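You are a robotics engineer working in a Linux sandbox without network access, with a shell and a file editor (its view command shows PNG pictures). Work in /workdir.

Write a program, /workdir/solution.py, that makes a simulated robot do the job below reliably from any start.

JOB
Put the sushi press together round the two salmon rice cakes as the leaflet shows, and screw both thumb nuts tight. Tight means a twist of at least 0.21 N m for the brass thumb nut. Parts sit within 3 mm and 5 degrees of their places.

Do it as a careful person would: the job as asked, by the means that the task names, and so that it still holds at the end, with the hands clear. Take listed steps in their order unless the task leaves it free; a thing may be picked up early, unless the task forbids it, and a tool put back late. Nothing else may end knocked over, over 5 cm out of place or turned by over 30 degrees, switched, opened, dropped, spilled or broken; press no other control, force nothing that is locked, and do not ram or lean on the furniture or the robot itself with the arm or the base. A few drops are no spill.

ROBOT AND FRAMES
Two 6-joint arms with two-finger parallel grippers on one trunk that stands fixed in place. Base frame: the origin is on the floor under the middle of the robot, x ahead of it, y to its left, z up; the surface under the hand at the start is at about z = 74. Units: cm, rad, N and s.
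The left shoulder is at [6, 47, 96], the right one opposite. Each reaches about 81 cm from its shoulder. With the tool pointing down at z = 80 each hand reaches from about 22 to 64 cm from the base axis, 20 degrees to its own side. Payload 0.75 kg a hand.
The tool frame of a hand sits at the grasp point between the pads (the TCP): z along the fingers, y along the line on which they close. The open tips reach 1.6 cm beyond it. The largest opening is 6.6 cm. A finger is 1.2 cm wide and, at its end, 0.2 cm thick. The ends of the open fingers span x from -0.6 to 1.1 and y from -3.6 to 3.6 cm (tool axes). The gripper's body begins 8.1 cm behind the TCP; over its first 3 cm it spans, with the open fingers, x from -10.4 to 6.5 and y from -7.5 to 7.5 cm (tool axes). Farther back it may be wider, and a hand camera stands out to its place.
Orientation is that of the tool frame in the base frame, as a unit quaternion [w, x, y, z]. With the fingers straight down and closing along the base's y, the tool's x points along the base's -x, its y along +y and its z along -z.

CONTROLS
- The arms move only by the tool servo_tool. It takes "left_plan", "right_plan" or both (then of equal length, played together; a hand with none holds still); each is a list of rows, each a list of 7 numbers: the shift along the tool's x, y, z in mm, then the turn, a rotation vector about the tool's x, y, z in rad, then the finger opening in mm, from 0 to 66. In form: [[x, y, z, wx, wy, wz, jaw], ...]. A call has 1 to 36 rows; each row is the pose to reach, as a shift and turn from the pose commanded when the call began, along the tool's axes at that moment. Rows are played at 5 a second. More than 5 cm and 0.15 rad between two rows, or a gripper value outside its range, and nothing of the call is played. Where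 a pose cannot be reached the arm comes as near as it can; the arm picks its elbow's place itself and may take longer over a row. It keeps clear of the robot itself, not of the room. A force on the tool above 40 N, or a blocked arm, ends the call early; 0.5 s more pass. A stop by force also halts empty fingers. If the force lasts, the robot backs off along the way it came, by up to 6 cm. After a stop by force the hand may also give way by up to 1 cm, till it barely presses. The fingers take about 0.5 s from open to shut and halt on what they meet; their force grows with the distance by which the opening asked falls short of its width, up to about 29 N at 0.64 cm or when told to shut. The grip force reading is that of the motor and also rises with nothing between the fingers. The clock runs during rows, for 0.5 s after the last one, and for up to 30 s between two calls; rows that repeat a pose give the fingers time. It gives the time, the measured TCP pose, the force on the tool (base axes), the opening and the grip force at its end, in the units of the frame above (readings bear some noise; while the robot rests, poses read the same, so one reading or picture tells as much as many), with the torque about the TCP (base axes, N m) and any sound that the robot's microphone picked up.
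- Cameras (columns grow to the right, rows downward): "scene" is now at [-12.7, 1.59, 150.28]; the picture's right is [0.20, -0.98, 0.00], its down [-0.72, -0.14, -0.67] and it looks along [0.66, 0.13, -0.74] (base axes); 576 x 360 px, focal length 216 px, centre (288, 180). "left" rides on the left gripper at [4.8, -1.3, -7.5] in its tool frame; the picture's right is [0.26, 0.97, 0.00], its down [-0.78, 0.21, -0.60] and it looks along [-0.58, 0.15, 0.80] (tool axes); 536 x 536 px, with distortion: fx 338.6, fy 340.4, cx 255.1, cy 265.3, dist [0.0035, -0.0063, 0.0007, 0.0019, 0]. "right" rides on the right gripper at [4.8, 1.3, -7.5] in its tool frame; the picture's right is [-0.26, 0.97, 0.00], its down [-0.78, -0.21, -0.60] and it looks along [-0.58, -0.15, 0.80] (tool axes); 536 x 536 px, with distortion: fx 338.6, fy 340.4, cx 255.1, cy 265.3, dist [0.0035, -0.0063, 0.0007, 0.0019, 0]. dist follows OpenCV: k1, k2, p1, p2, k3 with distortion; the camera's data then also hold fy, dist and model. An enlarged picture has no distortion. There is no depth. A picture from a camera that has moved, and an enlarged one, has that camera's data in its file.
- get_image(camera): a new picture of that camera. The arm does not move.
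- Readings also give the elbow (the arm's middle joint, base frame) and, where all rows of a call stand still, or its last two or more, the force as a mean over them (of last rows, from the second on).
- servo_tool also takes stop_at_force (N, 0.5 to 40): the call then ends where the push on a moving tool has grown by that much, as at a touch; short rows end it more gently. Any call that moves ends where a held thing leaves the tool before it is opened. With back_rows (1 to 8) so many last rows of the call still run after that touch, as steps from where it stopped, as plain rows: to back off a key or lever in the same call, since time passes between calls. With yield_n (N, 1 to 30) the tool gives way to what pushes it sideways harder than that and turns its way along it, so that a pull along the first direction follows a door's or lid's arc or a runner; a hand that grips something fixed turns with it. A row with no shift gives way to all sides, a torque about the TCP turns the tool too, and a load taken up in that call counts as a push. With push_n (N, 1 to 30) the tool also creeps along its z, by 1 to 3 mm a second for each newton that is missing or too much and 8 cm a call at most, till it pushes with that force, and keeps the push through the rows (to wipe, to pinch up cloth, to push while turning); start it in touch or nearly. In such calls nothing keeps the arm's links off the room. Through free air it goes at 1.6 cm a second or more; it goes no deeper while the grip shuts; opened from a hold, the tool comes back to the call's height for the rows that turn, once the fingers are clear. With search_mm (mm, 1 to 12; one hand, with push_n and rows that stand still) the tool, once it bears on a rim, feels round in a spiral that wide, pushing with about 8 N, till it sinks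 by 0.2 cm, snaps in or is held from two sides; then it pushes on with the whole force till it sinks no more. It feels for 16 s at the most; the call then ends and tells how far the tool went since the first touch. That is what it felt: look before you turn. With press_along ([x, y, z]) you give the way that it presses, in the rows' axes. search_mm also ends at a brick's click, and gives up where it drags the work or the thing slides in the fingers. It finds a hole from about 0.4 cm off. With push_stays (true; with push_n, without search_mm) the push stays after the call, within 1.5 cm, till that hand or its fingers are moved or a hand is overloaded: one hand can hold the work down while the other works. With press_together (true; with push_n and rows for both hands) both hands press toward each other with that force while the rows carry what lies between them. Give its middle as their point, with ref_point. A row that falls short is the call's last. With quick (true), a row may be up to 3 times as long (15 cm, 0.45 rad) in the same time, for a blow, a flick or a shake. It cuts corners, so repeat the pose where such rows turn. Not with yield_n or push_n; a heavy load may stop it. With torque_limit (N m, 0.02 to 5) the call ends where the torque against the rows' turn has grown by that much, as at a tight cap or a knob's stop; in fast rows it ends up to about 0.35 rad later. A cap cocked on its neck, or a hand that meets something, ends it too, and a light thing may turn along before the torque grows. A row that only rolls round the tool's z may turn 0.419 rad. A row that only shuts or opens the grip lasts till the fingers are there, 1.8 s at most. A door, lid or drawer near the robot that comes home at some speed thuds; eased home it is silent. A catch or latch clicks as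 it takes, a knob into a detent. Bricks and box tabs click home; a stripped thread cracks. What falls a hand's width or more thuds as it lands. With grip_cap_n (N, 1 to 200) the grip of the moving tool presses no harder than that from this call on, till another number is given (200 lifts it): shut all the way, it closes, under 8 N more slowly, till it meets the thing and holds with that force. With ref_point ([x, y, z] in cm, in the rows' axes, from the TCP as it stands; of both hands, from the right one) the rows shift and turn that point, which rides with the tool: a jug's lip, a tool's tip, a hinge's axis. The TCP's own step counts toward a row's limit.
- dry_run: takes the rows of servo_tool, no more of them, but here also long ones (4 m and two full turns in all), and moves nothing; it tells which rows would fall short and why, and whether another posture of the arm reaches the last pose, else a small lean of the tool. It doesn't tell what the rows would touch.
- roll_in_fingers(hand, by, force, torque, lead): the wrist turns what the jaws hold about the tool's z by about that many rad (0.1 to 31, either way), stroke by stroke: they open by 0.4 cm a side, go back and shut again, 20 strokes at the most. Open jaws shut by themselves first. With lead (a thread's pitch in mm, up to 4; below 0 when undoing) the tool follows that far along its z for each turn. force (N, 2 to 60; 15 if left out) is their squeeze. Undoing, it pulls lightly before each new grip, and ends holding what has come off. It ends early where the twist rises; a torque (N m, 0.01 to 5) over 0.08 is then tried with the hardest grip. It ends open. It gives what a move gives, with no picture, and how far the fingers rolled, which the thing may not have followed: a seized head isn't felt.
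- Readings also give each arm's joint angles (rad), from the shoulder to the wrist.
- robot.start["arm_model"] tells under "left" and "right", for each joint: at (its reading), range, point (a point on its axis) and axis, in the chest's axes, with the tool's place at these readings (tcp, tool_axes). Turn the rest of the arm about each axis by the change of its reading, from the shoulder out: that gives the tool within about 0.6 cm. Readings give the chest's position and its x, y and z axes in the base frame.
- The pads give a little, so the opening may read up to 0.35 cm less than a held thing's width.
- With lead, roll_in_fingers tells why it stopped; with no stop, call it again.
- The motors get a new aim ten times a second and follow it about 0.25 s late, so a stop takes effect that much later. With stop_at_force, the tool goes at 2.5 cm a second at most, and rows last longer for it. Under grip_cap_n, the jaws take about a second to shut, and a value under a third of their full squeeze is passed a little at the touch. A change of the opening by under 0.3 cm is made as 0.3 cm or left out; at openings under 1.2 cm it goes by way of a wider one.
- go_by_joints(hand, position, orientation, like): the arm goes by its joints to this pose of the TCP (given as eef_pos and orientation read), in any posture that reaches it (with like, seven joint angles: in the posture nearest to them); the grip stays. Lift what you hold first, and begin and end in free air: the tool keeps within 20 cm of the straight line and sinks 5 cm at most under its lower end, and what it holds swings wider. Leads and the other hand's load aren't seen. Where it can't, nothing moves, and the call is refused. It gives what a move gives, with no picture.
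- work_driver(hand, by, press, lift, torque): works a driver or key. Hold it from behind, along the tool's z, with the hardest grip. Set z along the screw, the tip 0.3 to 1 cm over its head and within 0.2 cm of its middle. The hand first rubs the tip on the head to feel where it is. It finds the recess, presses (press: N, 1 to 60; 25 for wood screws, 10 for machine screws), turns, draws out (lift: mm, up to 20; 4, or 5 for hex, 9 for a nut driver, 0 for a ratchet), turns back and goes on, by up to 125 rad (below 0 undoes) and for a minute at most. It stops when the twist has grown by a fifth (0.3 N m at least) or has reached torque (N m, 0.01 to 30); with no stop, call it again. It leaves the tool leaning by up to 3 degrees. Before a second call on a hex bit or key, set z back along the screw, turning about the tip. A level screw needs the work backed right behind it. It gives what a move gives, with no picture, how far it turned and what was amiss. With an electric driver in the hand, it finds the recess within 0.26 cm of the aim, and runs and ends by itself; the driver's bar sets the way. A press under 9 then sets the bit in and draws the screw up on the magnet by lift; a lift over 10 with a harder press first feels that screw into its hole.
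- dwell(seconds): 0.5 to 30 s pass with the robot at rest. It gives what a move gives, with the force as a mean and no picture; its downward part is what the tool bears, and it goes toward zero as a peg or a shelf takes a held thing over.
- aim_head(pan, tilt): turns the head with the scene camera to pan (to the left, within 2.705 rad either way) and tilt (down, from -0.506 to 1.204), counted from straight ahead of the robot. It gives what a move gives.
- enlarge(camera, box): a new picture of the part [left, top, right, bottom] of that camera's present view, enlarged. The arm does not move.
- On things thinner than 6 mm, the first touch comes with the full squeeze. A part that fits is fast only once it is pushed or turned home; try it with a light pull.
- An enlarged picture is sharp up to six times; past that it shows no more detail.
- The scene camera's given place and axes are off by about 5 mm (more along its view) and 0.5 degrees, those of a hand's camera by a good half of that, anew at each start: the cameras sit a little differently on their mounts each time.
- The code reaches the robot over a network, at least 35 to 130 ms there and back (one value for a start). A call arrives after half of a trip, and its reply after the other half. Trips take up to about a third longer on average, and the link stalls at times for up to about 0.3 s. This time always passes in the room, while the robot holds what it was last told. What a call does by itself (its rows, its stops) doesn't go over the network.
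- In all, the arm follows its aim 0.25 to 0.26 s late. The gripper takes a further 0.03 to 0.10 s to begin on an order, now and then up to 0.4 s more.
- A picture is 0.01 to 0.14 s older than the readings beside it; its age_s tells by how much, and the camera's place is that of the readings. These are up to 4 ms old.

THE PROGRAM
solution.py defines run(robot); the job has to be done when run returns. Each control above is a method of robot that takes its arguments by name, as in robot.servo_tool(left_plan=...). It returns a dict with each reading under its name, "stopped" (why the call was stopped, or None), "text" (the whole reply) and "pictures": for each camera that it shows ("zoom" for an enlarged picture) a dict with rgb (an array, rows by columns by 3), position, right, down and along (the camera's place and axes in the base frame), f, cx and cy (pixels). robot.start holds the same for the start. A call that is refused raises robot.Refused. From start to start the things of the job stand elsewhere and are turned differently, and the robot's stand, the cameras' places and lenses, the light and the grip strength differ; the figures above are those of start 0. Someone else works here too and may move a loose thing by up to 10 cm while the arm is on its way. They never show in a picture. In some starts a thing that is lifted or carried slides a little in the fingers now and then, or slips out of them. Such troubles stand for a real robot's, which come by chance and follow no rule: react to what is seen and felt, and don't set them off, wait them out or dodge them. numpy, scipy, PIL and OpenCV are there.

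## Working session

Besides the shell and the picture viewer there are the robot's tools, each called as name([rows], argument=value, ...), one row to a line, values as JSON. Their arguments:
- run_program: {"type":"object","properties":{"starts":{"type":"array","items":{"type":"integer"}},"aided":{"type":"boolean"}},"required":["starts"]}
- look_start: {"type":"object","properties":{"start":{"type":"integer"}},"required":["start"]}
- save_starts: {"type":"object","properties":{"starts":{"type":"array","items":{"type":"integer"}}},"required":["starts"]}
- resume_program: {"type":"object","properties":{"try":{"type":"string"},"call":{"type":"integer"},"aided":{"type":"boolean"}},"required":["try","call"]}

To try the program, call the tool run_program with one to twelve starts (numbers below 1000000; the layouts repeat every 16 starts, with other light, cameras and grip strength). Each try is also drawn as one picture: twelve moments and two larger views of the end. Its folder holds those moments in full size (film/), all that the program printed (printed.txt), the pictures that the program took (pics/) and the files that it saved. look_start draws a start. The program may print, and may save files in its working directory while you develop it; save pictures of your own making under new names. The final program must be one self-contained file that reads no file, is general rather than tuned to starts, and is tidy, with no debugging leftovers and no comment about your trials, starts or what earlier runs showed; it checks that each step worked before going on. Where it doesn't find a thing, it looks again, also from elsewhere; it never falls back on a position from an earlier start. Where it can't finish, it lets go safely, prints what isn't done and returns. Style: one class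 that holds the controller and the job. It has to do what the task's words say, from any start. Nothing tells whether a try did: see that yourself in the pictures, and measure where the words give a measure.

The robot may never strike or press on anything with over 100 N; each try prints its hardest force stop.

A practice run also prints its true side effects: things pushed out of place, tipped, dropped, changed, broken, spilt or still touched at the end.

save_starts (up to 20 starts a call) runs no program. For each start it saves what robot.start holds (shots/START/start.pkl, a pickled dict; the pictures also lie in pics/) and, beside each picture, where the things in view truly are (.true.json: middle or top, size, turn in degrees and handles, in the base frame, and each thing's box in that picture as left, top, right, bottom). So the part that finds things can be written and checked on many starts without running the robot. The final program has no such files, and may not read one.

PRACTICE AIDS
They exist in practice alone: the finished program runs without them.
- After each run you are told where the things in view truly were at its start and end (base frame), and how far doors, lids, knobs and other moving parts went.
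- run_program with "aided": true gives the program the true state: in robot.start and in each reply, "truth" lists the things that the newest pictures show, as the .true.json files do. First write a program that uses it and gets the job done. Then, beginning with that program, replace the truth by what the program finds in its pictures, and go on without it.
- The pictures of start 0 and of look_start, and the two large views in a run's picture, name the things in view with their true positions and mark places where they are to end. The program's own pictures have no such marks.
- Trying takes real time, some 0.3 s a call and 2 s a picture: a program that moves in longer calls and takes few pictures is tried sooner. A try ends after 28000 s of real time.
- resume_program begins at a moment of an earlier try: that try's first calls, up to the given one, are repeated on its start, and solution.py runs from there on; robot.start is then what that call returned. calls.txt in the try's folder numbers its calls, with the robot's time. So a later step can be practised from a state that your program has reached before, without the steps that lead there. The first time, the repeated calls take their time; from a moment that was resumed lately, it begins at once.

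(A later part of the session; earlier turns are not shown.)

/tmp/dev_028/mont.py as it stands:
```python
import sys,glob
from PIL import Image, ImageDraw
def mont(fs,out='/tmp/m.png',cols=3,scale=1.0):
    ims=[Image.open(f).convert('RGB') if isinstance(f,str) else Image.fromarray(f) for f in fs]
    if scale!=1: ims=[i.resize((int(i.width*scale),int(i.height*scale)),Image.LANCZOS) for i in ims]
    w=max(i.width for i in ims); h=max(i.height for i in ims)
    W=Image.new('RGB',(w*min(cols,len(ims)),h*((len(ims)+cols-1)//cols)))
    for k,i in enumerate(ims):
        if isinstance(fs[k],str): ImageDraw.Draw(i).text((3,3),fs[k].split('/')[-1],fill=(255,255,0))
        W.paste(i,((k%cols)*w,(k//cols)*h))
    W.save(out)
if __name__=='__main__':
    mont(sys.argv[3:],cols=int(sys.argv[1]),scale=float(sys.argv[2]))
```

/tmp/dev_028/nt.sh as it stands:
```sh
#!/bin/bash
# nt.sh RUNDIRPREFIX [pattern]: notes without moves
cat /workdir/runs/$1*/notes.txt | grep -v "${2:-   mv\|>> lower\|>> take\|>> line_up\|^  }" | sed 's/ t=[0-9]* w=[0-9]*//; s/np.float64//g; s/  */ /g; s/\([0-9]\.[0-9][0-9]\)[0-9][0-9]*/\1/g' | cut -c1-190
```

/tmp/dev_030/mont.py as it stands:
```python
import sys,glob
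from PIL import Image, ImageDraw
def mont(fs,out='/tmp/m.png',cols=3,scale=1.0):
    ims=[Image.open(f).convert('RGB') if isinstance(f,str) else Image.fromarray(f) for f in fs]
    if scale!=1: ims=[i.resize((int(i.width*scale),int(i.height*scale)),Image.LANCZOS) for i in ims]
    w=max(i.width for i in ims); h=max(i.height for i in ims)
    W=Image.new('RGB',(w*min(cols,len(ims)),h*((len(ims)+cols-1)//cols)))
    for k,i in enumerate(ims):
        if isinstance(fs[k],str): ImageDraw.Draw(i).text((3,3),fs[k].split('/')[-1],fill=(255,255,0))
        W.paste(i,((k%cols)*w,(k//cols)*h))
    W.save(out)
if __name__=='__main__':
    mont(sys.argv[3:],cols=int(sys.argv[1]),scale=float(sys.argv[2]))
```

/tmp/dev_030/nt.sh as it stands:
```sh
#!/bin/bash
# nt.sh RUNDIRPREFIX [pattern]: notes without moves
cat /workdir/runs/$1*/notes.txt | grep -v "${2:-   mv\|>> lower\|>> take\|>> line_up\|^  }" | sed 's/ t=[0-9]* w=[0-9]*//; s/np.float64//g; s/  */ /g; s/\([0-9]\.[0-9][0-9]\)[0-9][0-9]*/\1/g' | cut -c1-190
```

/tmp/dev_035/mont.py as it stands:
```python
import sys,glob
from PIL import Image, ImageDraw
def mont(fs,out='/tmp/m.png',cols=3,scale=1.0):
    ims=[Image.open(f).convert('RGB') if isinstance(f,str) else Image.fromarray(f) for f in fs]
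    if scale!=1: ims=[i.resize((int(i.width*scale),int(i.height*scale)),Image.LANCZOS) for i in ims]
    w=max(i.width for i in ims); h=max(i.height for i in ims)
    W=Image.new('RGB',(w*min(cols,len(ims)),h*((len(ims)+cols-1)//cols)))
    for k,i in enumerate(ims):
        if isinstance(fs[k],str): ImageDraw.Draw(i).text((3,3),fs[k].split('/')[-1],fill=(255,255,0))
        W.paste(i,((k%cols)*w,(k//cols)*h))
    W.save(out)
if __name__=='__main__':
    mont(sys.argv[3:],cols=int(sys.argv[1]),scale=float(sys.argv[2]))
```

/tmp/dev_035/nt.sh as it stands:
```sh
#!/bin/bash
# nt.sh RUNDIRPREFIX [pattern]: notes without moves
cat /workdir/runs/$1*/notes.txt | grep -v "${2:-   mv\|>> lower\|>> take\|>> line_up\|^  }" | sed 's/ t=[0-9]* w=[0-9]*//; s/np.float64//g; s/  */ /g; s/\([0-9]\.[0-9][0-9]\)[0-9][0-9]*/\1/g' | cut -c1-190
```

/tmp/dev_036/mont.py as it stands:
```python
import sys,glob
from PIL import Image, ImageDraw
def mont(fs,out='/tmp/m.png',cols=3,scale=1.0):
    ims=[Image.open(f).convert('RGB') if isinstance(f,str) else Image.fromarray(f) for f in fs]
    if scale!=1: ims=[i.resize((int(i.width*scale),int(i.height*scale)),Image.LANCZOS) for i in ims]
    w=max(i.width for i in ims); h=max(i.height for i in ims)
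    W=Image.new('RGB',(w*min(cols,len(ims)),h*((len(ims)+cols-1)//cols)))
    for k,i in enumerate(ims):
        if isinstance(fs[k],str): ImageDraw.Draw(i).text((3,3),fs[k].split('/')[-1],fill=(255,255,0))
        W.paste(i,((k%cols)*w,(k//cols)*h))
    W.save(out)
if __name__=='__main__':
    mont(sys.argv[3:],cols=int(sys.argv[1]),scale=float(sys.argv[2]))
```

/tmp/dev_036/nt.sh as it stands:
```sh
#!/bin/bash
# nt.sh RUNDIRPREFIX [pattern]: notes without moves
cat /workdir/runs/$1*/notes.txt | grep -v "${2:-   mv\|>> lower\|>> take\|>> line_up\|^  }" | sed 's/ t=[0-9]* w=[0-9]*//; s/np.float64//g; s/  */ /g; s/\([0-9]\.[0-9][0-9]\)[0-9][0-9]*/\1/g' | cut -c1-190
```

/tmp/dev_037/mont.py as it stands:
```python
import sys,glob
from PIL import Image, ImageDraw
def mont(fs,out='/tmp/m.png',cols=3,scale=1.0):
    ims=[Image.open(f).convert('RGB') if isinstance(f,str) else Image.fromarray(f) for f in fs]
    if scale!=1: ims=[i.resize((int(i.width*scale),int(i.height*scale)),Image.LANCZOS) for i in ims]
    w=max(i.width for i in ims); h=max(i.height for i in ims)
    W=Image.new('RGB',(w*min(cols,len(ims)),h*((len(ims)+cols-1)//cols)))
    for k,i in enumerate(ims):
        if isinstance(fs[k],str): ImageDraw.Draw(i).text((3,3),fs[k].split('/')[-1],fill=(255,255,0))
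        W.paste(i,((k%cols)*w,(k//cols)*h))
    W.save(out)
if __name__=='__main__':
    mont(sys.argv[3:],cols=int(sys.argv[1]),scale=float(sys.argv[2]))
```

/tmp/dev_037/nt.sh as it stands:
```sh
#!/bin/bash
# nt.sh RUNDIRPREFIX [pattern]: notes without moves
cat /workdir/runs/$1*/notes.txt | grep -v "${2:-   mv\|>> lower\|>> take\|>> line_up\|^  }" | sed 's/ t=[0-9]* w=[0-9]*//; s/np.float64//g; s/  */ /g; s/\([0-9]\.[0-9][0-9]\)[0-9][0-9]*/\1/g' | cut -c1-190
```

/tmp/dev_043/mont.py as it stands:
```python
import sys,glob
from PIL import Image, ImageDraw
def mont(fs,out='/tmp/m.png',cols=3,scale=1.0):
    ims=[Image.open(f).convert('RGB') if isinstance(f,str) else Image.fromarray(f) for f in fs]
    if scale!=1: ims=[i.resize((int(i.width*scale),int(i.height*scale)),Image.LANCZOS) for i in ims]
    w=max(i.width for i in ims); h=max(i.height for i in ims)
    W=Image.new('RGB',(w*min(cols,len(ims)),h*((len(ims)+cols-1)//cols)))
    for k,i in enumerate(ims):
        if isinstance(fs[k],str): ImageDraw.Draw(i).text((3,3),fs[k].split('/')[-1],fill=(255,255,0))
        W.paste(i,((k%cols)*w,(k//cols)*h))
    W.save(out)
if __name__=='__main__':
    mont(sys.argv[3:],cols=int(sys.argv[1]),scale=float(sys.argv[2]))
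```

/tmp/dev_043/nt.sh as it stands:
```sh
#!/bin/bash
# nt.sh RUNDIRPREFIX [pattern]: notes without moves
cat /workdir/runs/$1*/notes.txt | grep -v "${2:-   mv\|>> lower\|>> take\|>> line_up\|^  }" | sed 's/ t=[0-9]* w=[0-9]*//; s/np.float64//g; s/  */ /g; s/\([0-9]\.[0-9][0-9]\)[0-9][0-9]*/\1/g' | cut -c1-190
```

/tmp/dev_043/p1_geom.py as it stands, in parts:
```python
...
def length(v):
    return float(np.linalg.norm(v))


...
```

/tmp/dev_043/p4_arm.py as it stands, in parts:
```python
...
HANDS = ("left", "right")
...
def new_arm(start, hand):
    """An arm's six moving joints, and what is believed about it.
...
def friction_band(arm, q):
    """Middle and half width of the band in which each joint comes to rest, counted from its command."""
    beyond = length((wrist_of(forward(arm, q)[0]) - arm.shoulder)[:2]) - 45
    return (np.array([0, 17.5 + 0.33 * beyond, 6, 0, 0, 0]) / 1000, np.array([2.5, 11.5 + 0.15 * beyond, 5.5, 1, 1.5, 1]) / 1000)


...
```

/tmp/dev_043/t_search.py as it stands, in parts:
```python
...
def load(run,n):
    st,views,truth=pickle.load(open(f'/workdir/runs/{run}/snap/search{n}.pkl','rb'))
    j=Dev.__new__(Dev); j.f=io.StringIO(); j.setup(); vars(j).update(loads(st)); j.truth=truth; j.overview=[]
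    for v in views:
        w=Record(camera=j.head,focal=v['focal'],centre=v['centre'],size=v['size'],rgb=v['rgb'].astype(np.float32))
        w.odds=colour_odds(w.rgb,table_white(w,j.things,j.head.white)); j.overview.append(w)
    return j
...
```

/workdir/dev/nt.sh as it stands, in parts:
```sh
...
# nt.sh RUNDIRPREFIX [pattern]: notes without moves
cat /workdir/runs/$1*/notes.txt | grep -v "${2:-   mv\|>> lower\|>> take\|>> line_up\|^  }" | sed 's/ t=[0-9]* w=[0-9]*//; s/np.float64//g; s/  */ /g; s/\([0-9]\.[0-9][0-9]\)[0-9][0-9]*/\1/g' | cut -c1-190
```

```bash
cd /workdir; dev/nt.sh 045_start632 | awk -F'[][]' '$2>=1100 && $2<=1480' | grep -v " turn " | cut -c1-185 | head -90
```

```text
[1103] look l hand [-0.02 0.01 -0.07] [ 0. -0.2 -0.2] part [ 0.01 0. -0.14] [-0. 0. 0.] 0.84 110 obs [0. 0.01 0. ] [ 0. -0. 0.] 
[1103] nut 0.50 0.83 [-0.01 0.05 0.01 0.03 0.01 0.02]
[1105] grip left 2.75
[1106] grip left 2.75
[1114] look l hand [ 0.04 -0.05 0.05] [0. 0.2 0. ] part [-0. -0. -0.07] [-0. 0. 0.] 0.85 107 obs [0.01 0.01 0. ] [0. 0. 0.] 
[1114] nut 0.57 0.85 [-0.01 0.05 0.01 0.03 0.01 0.02 0.03]
[1117] grip left 2.75
[1118] grip left 2.75
[1126] look l hand [-0.01 0.01 0. ] [0. 0. 0.] part [ 0.01 -0. -0.08] [0. 0. 0.] 0.82 109 obs [ 0.01 0.01 -0. ] [0. 0. 0.] 
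[1126] nut 0.65 0.81 [-0.01 0.05 0.01 0.03 0.01 0.02 0.03 0.02]
[1129] grip left 2.75
[1130] grip left 2.75
[1131] grip left 2.7
[1143] scan 15 ca0.00 ca0.00 lo0.00 []
[1143] way nut None
[1143] relay ('right', (8.51), array([ 56., -28., 74.]))
[1143] >> put_down 
[1145] look r hand [-0.22 -0.15 -0.31] [-0.1 0.2 -0. ] 
[1147] look r hand [-0.02 -0.07 -0.1 ] [ 0.2 0.2 -0.4] le0.3 nu0.0
[1149] look r hand [ 0.05 -0.07 -0.06] [-0.1 0.1 -0.2] part [0. 0. 0.] [0. 0. 0.] 0.0 53 obs [-0.03 0.19 0. ] [-0. 0. -0.8] le0.5 nu0.0
[1149] TROUBLE the nut is not where it was ['fill', 'put_down', 'take', 'approach']
[1149] >> free_hand left
[1150] >> free_hand right
[1159] scan 14 ca0.00 ca0.00 lo0.00 []
[1159] >> search nut False
[1161] look r hand [0. 0. 0.] [0. 0. 0.] 
[1164] search nut 1.0 [ 75.47 -29.3 73.79] 0.25 [('nut', [(0.92, 0), (0.89, 90), (0.89, 180), (0.86, 90)]), ('nut', [(0.0, 0)]), ('nut', [(0.88, 180), (0.75, 0), (0.46, 90), (0.44, 90)]
[1164] way nut None
[1164] relay ('right', (41.75), array([ 69.81, -23.64, 73.79]))
[1164] >> put_down 
[1164] >> drag 
[1166] look r hand [-0.11 0.04 -0.02] [ 0. -0.2 0. ] 
[1168] look r hand [-0.03 0.01 -0.08] [-0. -0.3 -0. ] 
[1169] grip right 0.0
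[1183] scan 14 ca0.00 ca0.00 lo0.00 []
[1183] >> search nut False
[1185] look r hand [0. 0. 0.] [0. 0. 0.] 
[1188] search nut 0.97 [ 75.19 -29.07 73.75] 1.07 [('nut', [(0.93, 0), (0.87, 180), (0.86, 90), (0.78, 90)]), ('nut', [(0.0, 0)]), ('nut', [(0.9, 180), (0.68, 0), (0.37, 90), (0.36, 90)
[1188] way nut None
[1188] relay ('right', (43.71), array([ 69.54, -23.41, 73.75]))
[1188] >> put_down 
[1188] >> drag 
[1190] look r hand [ 0.03 -0.04 0.01] [ 0.1 0.2 -0. ] 
[1192] look r hand [ 0.05 0.01 -0.08] [ 0.1 -0.1 -0.1] 
[1193] grip right 0.03
[1207] scan 14 ca0.00 ca0.00 lo0.00 []
[1207] >> search nut False
[1209] look r hand [0. 0. 0.] [0. 0. 0.] 
[1212] search nut 0.88 [ 75.35 -29.09 75.63] 179.15 [('nut', [(0.9, 180), (0.87, 0), (0.85, 90), (0.84, 90)]), ('nut', [(0.0, 0)]), ('nut', [(0.87, 180), (0.67, 0), (0.46, 90), (0.42, 9
[1212] way nut None
[1212] relay ('right', (26.23), array([ 56.4 , -43.31, 75.46]))
[1212] >> put_down 
[1214] look r hand [ 0.18 -0.03 0.24] [ 0. -0. -0.] 
[1216] look r hand [ 0. 0.02 -0.09] [-0.1 -0.3 -0.1] nu0.7
[1218] look r hand [ 0.01 0. -0.01] [-0. -0. 0.] part [ 0.02 -0. 0. ] [ 0. -0. -0.] 0.63 38 obs [0. 0. 0.] [0. 0. 0.] nu0.6
[1222] grip right 2.85
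[1223] grip right 2.85
[1225] look r hand [0. 0. 0.] [0. 0. 0.] part [ 0.03 -0. -0.02] [ 0. 1.2 -0. ] 0.36 25 obs [0. 0. 0.] [0. 0. 0.] nu0.4
[1229] look r hand [-0.08 -0.13 0. ] [ 0.1 -0. 0.2] part [ 0.01 0.01 -0. ] [-0.2 0.1 -0.4] 0.44 39 obs [0. 0. 0.] [0. 0. 0.] nu0.4
[1231] look r hand [-0.01 -0.01 0. ] [-0. 0. -0.1] part [-0. 0. 0.] [-0.1 0. -0.1] 0.41 41 obs [0. 0. 0.] [0. 0. 0.] nu0.4
[1253] scan 15 ca0.00 ca0.00 lo0.00 nu0.60 []
[1253] way nut None
[1253] relay ('right', (5.51), array([ 52., -44., 74.]))
[1253] >> put_down 
[1255] look r hand [-0.39 0.17 0.27] [-0.4 -0.2 -0.1] 
[1257] look r hand [-0.03 -0.04 -0.01] [ 0.1 -0.2 -0. ] 
[1271] grip right 2.9
[1272] grip right 2.9
[1274] look r hand [ 0.06 0. -0. ] [-0. -0.1 -0. ] part [ 0.01 -0.45 0.38] [-0.5 0.2 0.6] 0.85 41 obs [-0.02 0. 0. ] [-0. 0. 0.] 
[1278] look r hand [ 0.07 0.16 -0.04] [0. 0. 0.] part [ 0.01 -0.03 0.15] [ 1. 0.7 -0.1] 0.9 42 obs [0. 0. 0.] [0. 0. 0.] 
[1300] scan 15 ca0.00 ca0.00 lo0.00 []
[1300] way nut ('right', (3.23), 0.0)
[1300] >> fit_part nut
[1302] look r hand [-0.12 0.18 0.13] [0.1 0.1 0. ] 
[1304] look r hand [-0.02 -0.01 0.04] [ 0. -0. -0.] 
[1309] grip right 2.7
[1310] grip right 2.7
[1312] look r hand [-0.01 -0.01 -0.01] [ 0. -0. 0.] part [-0.07 -0. -0.07] [ 0. 0.4 -0. ] 1.0 39 obs [0. 0. 0.] [0. 0. 0.] 
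[1319] look r hand [0.38 0. 0.08] [-0.8 1. 0.1] part [ 0.06 -0.08 -0.35] [1.8 0.2 0.4] 0.88 64 obs [ 0.13 -0.04 0.08] [ 0.3 0.3 -0.4] 
[1325] look r hand [-0.02 0.01 0.01] [ 0. 0. -0.1] part [-0.01 0. 0. ] [ 0.1 -0.1 0. ] 0.86 64 obs [0.05 0.04 0.02] [-0.1 -0. -0.1] 
[1331] look r hand [-0.01 -0.03 -0.01] [ 0.1 -0. -0. ] part [ 0.03 -0. -0.07] [ 0.2 -0.5 0. ] 0.86 64 obs [ 0.01 0. -0.01] [-0.1 -0. -0. ] 
[1331] sink 0.25 left -0.09 off 0.20 []
[1340] look r hand [0.03 0.01 0.03] [ 0.1 -0. 0.1] part [ 0.07 0. -1.12] [-0.2 -0.2 -0. ] 0.96 70 obs [-0.03 -0. 0.03] [ 0. 0.1 -0.1] 
[1340] seated [ 0.06 0.01 -0.35 -0.19 -0.18 -0. ] 0.95
[1348] scan 15 ca0.00 ca0.00 lo0.00 []
[1348] >> screw_down nut
[1354] look l hand [-0.24 -0.11 -0.08] [-0.1 -0.5 0.5] part [-0.01 -0.04 -0.13] [0. 0. 0.] 0.87 53 obs [ 0.11 -0.15 -0.23] [ 0.5 -0.3 0.5] 
[1358] look l hand [ 0.01 0. -0.04] [-0.1 -0. -0. ] part [-0.01 -0.02 -0. ] [ 0. 0. -0.] 0.77 53 obs [-0.01 -0.01 -0.05] [0.1 0. 0. ] 
[1358] nut 1.25 0.77 []
[1362] grip left 2.95
```

```bash
cd /workdir; grep "search nut [01]" runs/045_start632/notes.txt | sed 's/np.float64//g' | cut -c1-420; cd runs/045_start632; ls ov | awk -F_ '($1>=213 && $1<=235) || ($1>=1205 && $1<=1231)' | tr '\n' ' '; ../../dev/py ../../dev/mont.py 1 0.8 ov/0219_look.jpg ov/0229_look.jpg; grep "mv r" notes.txt | awk -F'[][ ]' '$2>=219 && $2<=229' | sed 's/  */ /g' | cut -c1-170
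```

```text
[1164 t=1516 w=930] search nut 1.0 [ 75.47 -29.3   73.79] 0.251 [('nut', [(0.92, 0), (0.89, 90), (0.89, 180), (0.86, 90)]), ('nut', [(0.0, 0)]), ('nut', [(0.88, 180), (0.75, 0), (0.46, 90), (0.44, 90)]), ('nut', [(1.0, 0), (0.0, 0)])]
[1188 t=1560 w=947] search nut 0.979 [ 75.19 -29.07  73.75] 1.077 [('nut', [(0.93, 0), (0.87, 180), (0.86, 90), (0.78, 90)]), ('nut', [(0.0, 0)]), ('nut', [(0.9, 180), (0.68, 0), (0.37, 90), (0.36, 90)]), ('nut', [(0.98, 1), (0.0, 0)])]
[1212 t=1605 w=964] search nut 0.888 [ 75.35 -29.09  75.63] 179.156 [('nut', [(0.9, 180), (0.87, 0), (0.85, 90), (0.84, 90)]), ('nut', [(0.0, 0)]), ('nut', [(0.87, 180), (0.67, 0), (0.46, 90), (0.42, 90)]), ('nut', [(0.89, 179), (0.0, 0)])]
0213_look.jpg 0219_look.jpg 0229_look.jpg 0235_look.jpg 1207_scan.jpg 1209_look.jpg 1214_look.jpg 1216_look.jpg 1218_look.jpg 1225_look.jpg 1229_look.jpg 1231_look.jpg [220 t=283 w=199] mv r 1 want [ 0.09 -0.01 -0.3 ] err [-0.18 -0.19 -0.74] [-0.5 0.6 0. ] F [-5. -8. -0.]
[221 t=283 w=200] mv r 1 want [ 0.18 0.19 -0.3 ] err [-0.01 -0.22 -0.49] [-0.9 0.3 -0. ] F [-4. -6. -0.]
[222 t=284 w=201] mv r 1 want [ 0.01 0.22 -0.3 ] err [0.21 0.2 0.38] [ 0.5 -0.3 -0. ] F [-1. 0. 1.]
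[223 t=285 w=201] mv r 1 want [-0.21 -0.2 -0.3 ] err [ 0.02 -0.01 -0.07] [ 0. -0. -0.1] F [ 3. 5. -2.]
[224 t=286 w=201] mv r 1 want [-0.02 0.01 -0.3 ] err [-0.2 -0.28 -0.65] [-0.4 0.3 0.1] F [-0. -0. 0.]
[225 t=286 w=202] mv r 1 want [ 0.2 0.28 -0.3 ] err [-0.06 -0.04 -0.19] [-0.1 0.1 -0.1] F [-2. -2. 0.]
[226 t=287 w=202] mv r 1 want [ 0.06 0.04 -0.07] err [-0.13 -0.01 -0.16] [-0.2 0.2 -0.1] F [-4. -6. 1.]
```

View /tmp/m.png

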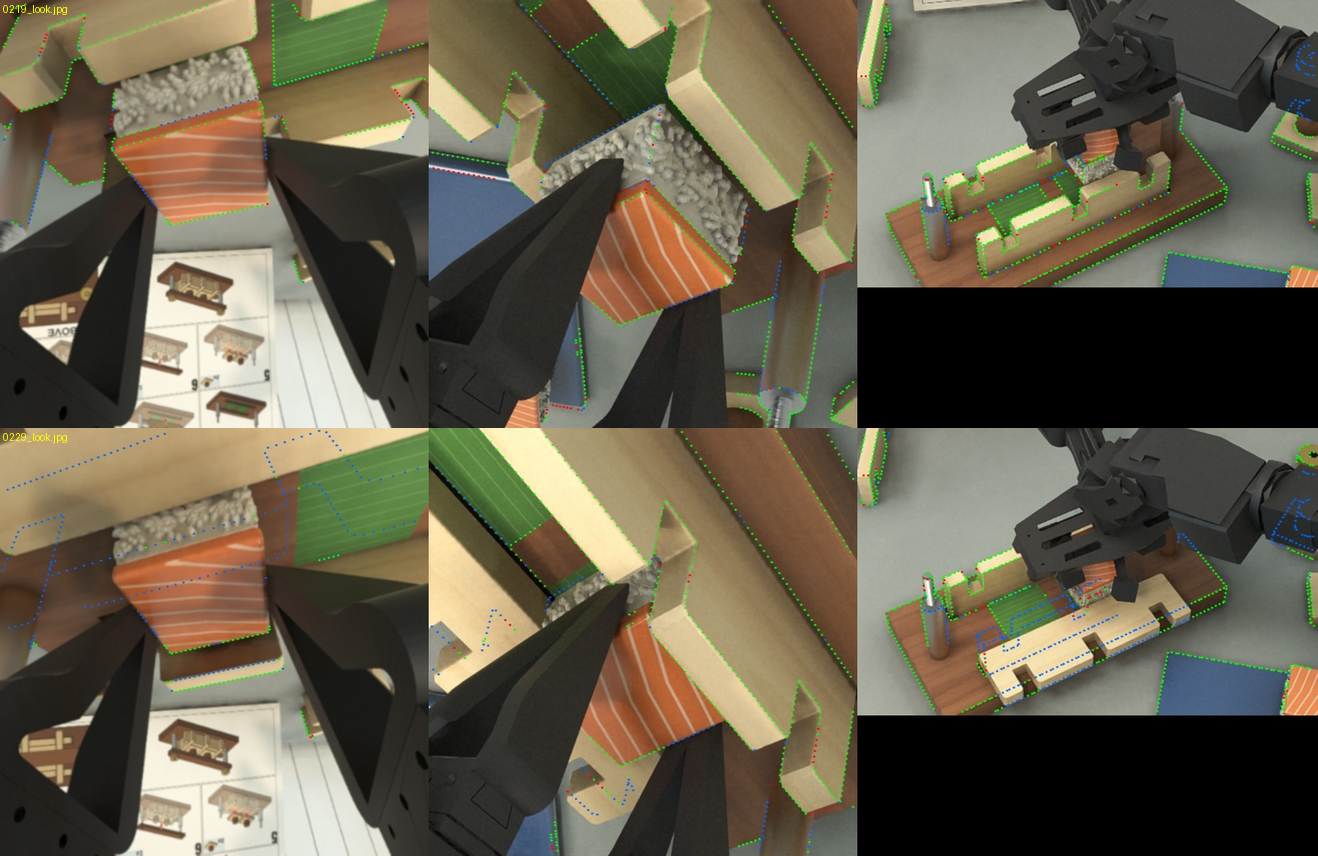

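```bash
cd /workdir; cat > dev/t_band.py <<'E'
import sys,glob,pickle,os
from p6_job import *
np.set_printoptions(linewidth=200,precision=1,suppress=True)
for run in sorted(sum((glob.glob(f'/workdir/runs/{r}*') for r in sys.argv[1:]),[])):
    st=pickle.load(open(run+'/start.pkl','rb')); steps=pickle.load(open(run+'/steps.pkl','rb')); out=os.path.basename(run)[4:]
    for h in HANDS:
        arm=new_arm(st,h); S=[s for s in steps if s[1]==h]; R={(j,d):[] for j in (0,1,2) for d in (1,-1)}
        for a,b in zip(S,S[1:]):
            if not(b[3] and b[2]==1): continue
            mid,half=friction_band(arm,b[6]); dq=b[6]-a[6]
            for j in (0,1,2):
                if abs(dq[j])>0.003: d=int(np.sign(dq[j])); R[j,d].append(1000*(b[7][j]-(mid[j]-d*half[j])))
        lat=np.array([length(s[5][:2]) for s in S if s[3] and s[2]==1 and s[4][2]<-0.05])
        out+=f' | {h[0]} '+' '.join(f'{np.median(v):5.1f}' if len(v)>2 else '    -' for v in R.values())+f' lat {10*np.percentile(lat,[50,90,99])}'
    print(out)
E
dev/py dev/t_band.py 044 045
```

```text
start472 | l   0.9  -0.6  -1.1   2.7   2.0   3.0 lat [0.8 1.6 2.8] | r   1.1  -1.4  -0.7   7.9   1.8   2.1 lat [1.2 2.2 3.2]
start600 | l   0.0  -1.3  -0.5   4.5   0.5   0.5 lat [0.9 1.6 2.8] | r  -0.8  -0.8  -0.1     -  -0.2  -0.8 lat [1.2 2.2 2.8]
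start602 | l   1.3  -0.3  -0.4   1.0  -0.1  -0.4 lat [0.7 1.7 2.8] | r   0.5  -0.6   0.5   3.9   1.4   2.4 lat [0.9 2.1 2.9]
start612 | l   0.0   2.0  -0.5   1.0   3.4  -0.2 lat [0.8 1.4 1.9] | r  -1.1  -0.3   0.0   3.6   3.8   0.8 lat [0.9 1.8 2.6]
start613 | l   0.9  -0.7  -1.2   2.3   1.1   2.5 lat [0.7 1.9 2.5] | r   0.9  -1.3  -0.4   0.8   2.2   0.3 lat [0.9 2.1 3. ]
start614 | l  -0.6  -0.5   0.2   3.1   1.9   0.9 lat [0.7 1.5 2.5] | r   0.7   0.6   0.3   4.5   1.6   2.3 lat [1.1 2.1 3.2]
start615 | l   0.1  -0.5  -0.3   2.0   1.7   1.3 lat [0.8 1.5 2.7] | r  -0.7  -1.0  -0.8   3.8   1.6   2.5 lat [1.1 2.1 3.1]
start616 | l  -0.5  -0.8  -0.2   2.3   1.3   1.5 lat [0.8 1.7 3. ] | r   0.6     -  -1.5     -   0.4   3.7 lat [0.9 2.1 3. ]
start617 | l   0.5  -0.8   0.2     -   2.0  -1.5 lat [0.8 1.3 2. ] | r   0.6  -1.3  -0.0   3.2   2.0   0.5 lat [0.9 1.6 2.2]
start618 | l   1.3  -1.7   0.4   3.3  -0.3   0.1 lat [0.6 1.5 2.6] | r   0.7  -1.4   0.1   0.9   2.3   2.2 lat [0.9 2.  2.6]
start619 | l   0.4  -1.4  -0.4   1.8   1.2  -0.4 lat [0.8 1.6 2.3] | r  -0.7   0.1   0.2   3.0   1.2  -1.2 lat [0.8 2.2 3.2]
start620 | l   1.2  -1.1  -1.3   1.4   1.7   1.2 lat [1.  1.8 2.7] | r   0.8  -0.1  -1.0   5.1   2.6   2.1 lat [1.3 3.  5.2]
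start621 | l   1.0  -0.3  -0.1  -0.0   1.5   1.1 lat [0.8 1.8 2.5] | r  -0.2  -0.4   1.7   1.6  -0.5  -0.7 lat [1.  2.1 2.6]
start622 | l  -0.5   1.2  -0.1   0.3   0.5   2.2 lat [0.9 1.8 2.5] | r   0.6  -0.3   0.2   2.9   2.6   2.9 lat [0.8 1.7 3.2]
start623 | l  -1.6  -2.3  -1.3   3.7   2.1   0.1 lat [0.7 1.5 1.8] | r   0.7  -0.7   0.3   5.4   1.4   2.2 lat [1.  2.2 3.4]
start624 | l  -0.1   0.2  -0.6   4.5   2.0  -0.3 lat [0.7 1.3 2.2] | r   0.7  -0.5   0.5  -0.7   1.5   0.8 lat [0.9 1.8 2.9]
start625 | l  -0.3  -1.6   0.1     -   0.6  -1.8 lat [0.7 1.5 2.3] | r   1.7  -0.5   0.6   5.2   3.2   0.4 lat [1.1 1.9 2.3]
start626 | l  -0.2  -0.5   0.2     -   1.6  -0.5 lat [0.7 1.5 2.5] | r   1.1   0.4  -0.0   1.6   2.4   0.7 lat [0.8 1.8 2.3]
start627 | l   0.9   0.1  -0.9     -   1.8   1.0 lat [0.7 1.4 2.2] | r   1.1  -1.2   1.3   3.3   0.5  -2.2 lat [0.9 1.6 2.5]
start628 | l   0.9   0.2  -0.4   1.0   0.2  -0.7 lat [0.6 1.4 2.3] | r   0.6  -0.3   0.4   2.1   2.0  -1.4 lat [1.  1.9 2.7]
start629 | l   1.4  -1.4   0.1   3.4   0.2   2.3 lat [0.8 1.4 2.7] | r   1.1   0.1   0.5     -   2.1   1.5 lat [0.8 1.9 3.1]
start630 | l   0.2  -0.2  -0.1   2.4   2.3  -0.4 lat [0.8 1.6 2.3] | r  -1.5   0.1   0.4   5.9   0.5   0.1 lat [1.2 2.  2.9]
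start631 | l   1.2   0.6  -0.1     -   1.7  -0.9 lat [0.8 1.2 1.9] | r  -0.1  -0.6   1.0   3.3   0.9   2.4 lat [1.  2.  2.8]
start632 | l   0.6  -2.4   0.4   2.8   0.6   2.9 lat [0.6 1.5 2.3] | r   1.1  -1.4   0.7   9.8   0.8   0.1 lat [1.  2.7 6.6]
```

```bash
cd /workdir; ls; cmp solution.py /tmp/built_043.py && echo same; wc -l solution.py dev/p*.py; diff -r /tmp/dev_043 dev -x '*.pyc' -x __pycache__ | head -80
```

```text
dev
pics
runs
shots
solution.py
start0
same
  2059 solution.py
   329 dev/p1_geom.py
   342 dev/p2_see.py
   158 dev/p3_find.py
   135 dev/p4_arm.py
   340 dev/p5_plan.py
   767 dev/p6_job.py
  4130 total
diff -r -x '*.pyc' -x __pycache__ /tmp/dev_043/p2_see.py dev/p2_see.py
184c184,187
<     """Gives each edge point the likeliest edge in the picture along its normal, and a weight for it."""
---
>     """Gives each edge point the likeliest edge in the picture along its normal, and a weight for it.
> 
>     Brass that is seen at a glancing angle may be as pale as pine.
>     """
194c197,198
<     own = np.where(hole, own + black, own)
---
>     sheen = odds_at(view, PINE, line) * ((edges.inside == BRASS) & (edges.outside != PINE))[:, None]
>     own, other = own + sheen + black * hole, other + sheen * (edges.outside == BRASS)[:, None]
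Only in dev: t_band.py
Only in dev: t_nut.py
Only in dev: t_nut2.py
```

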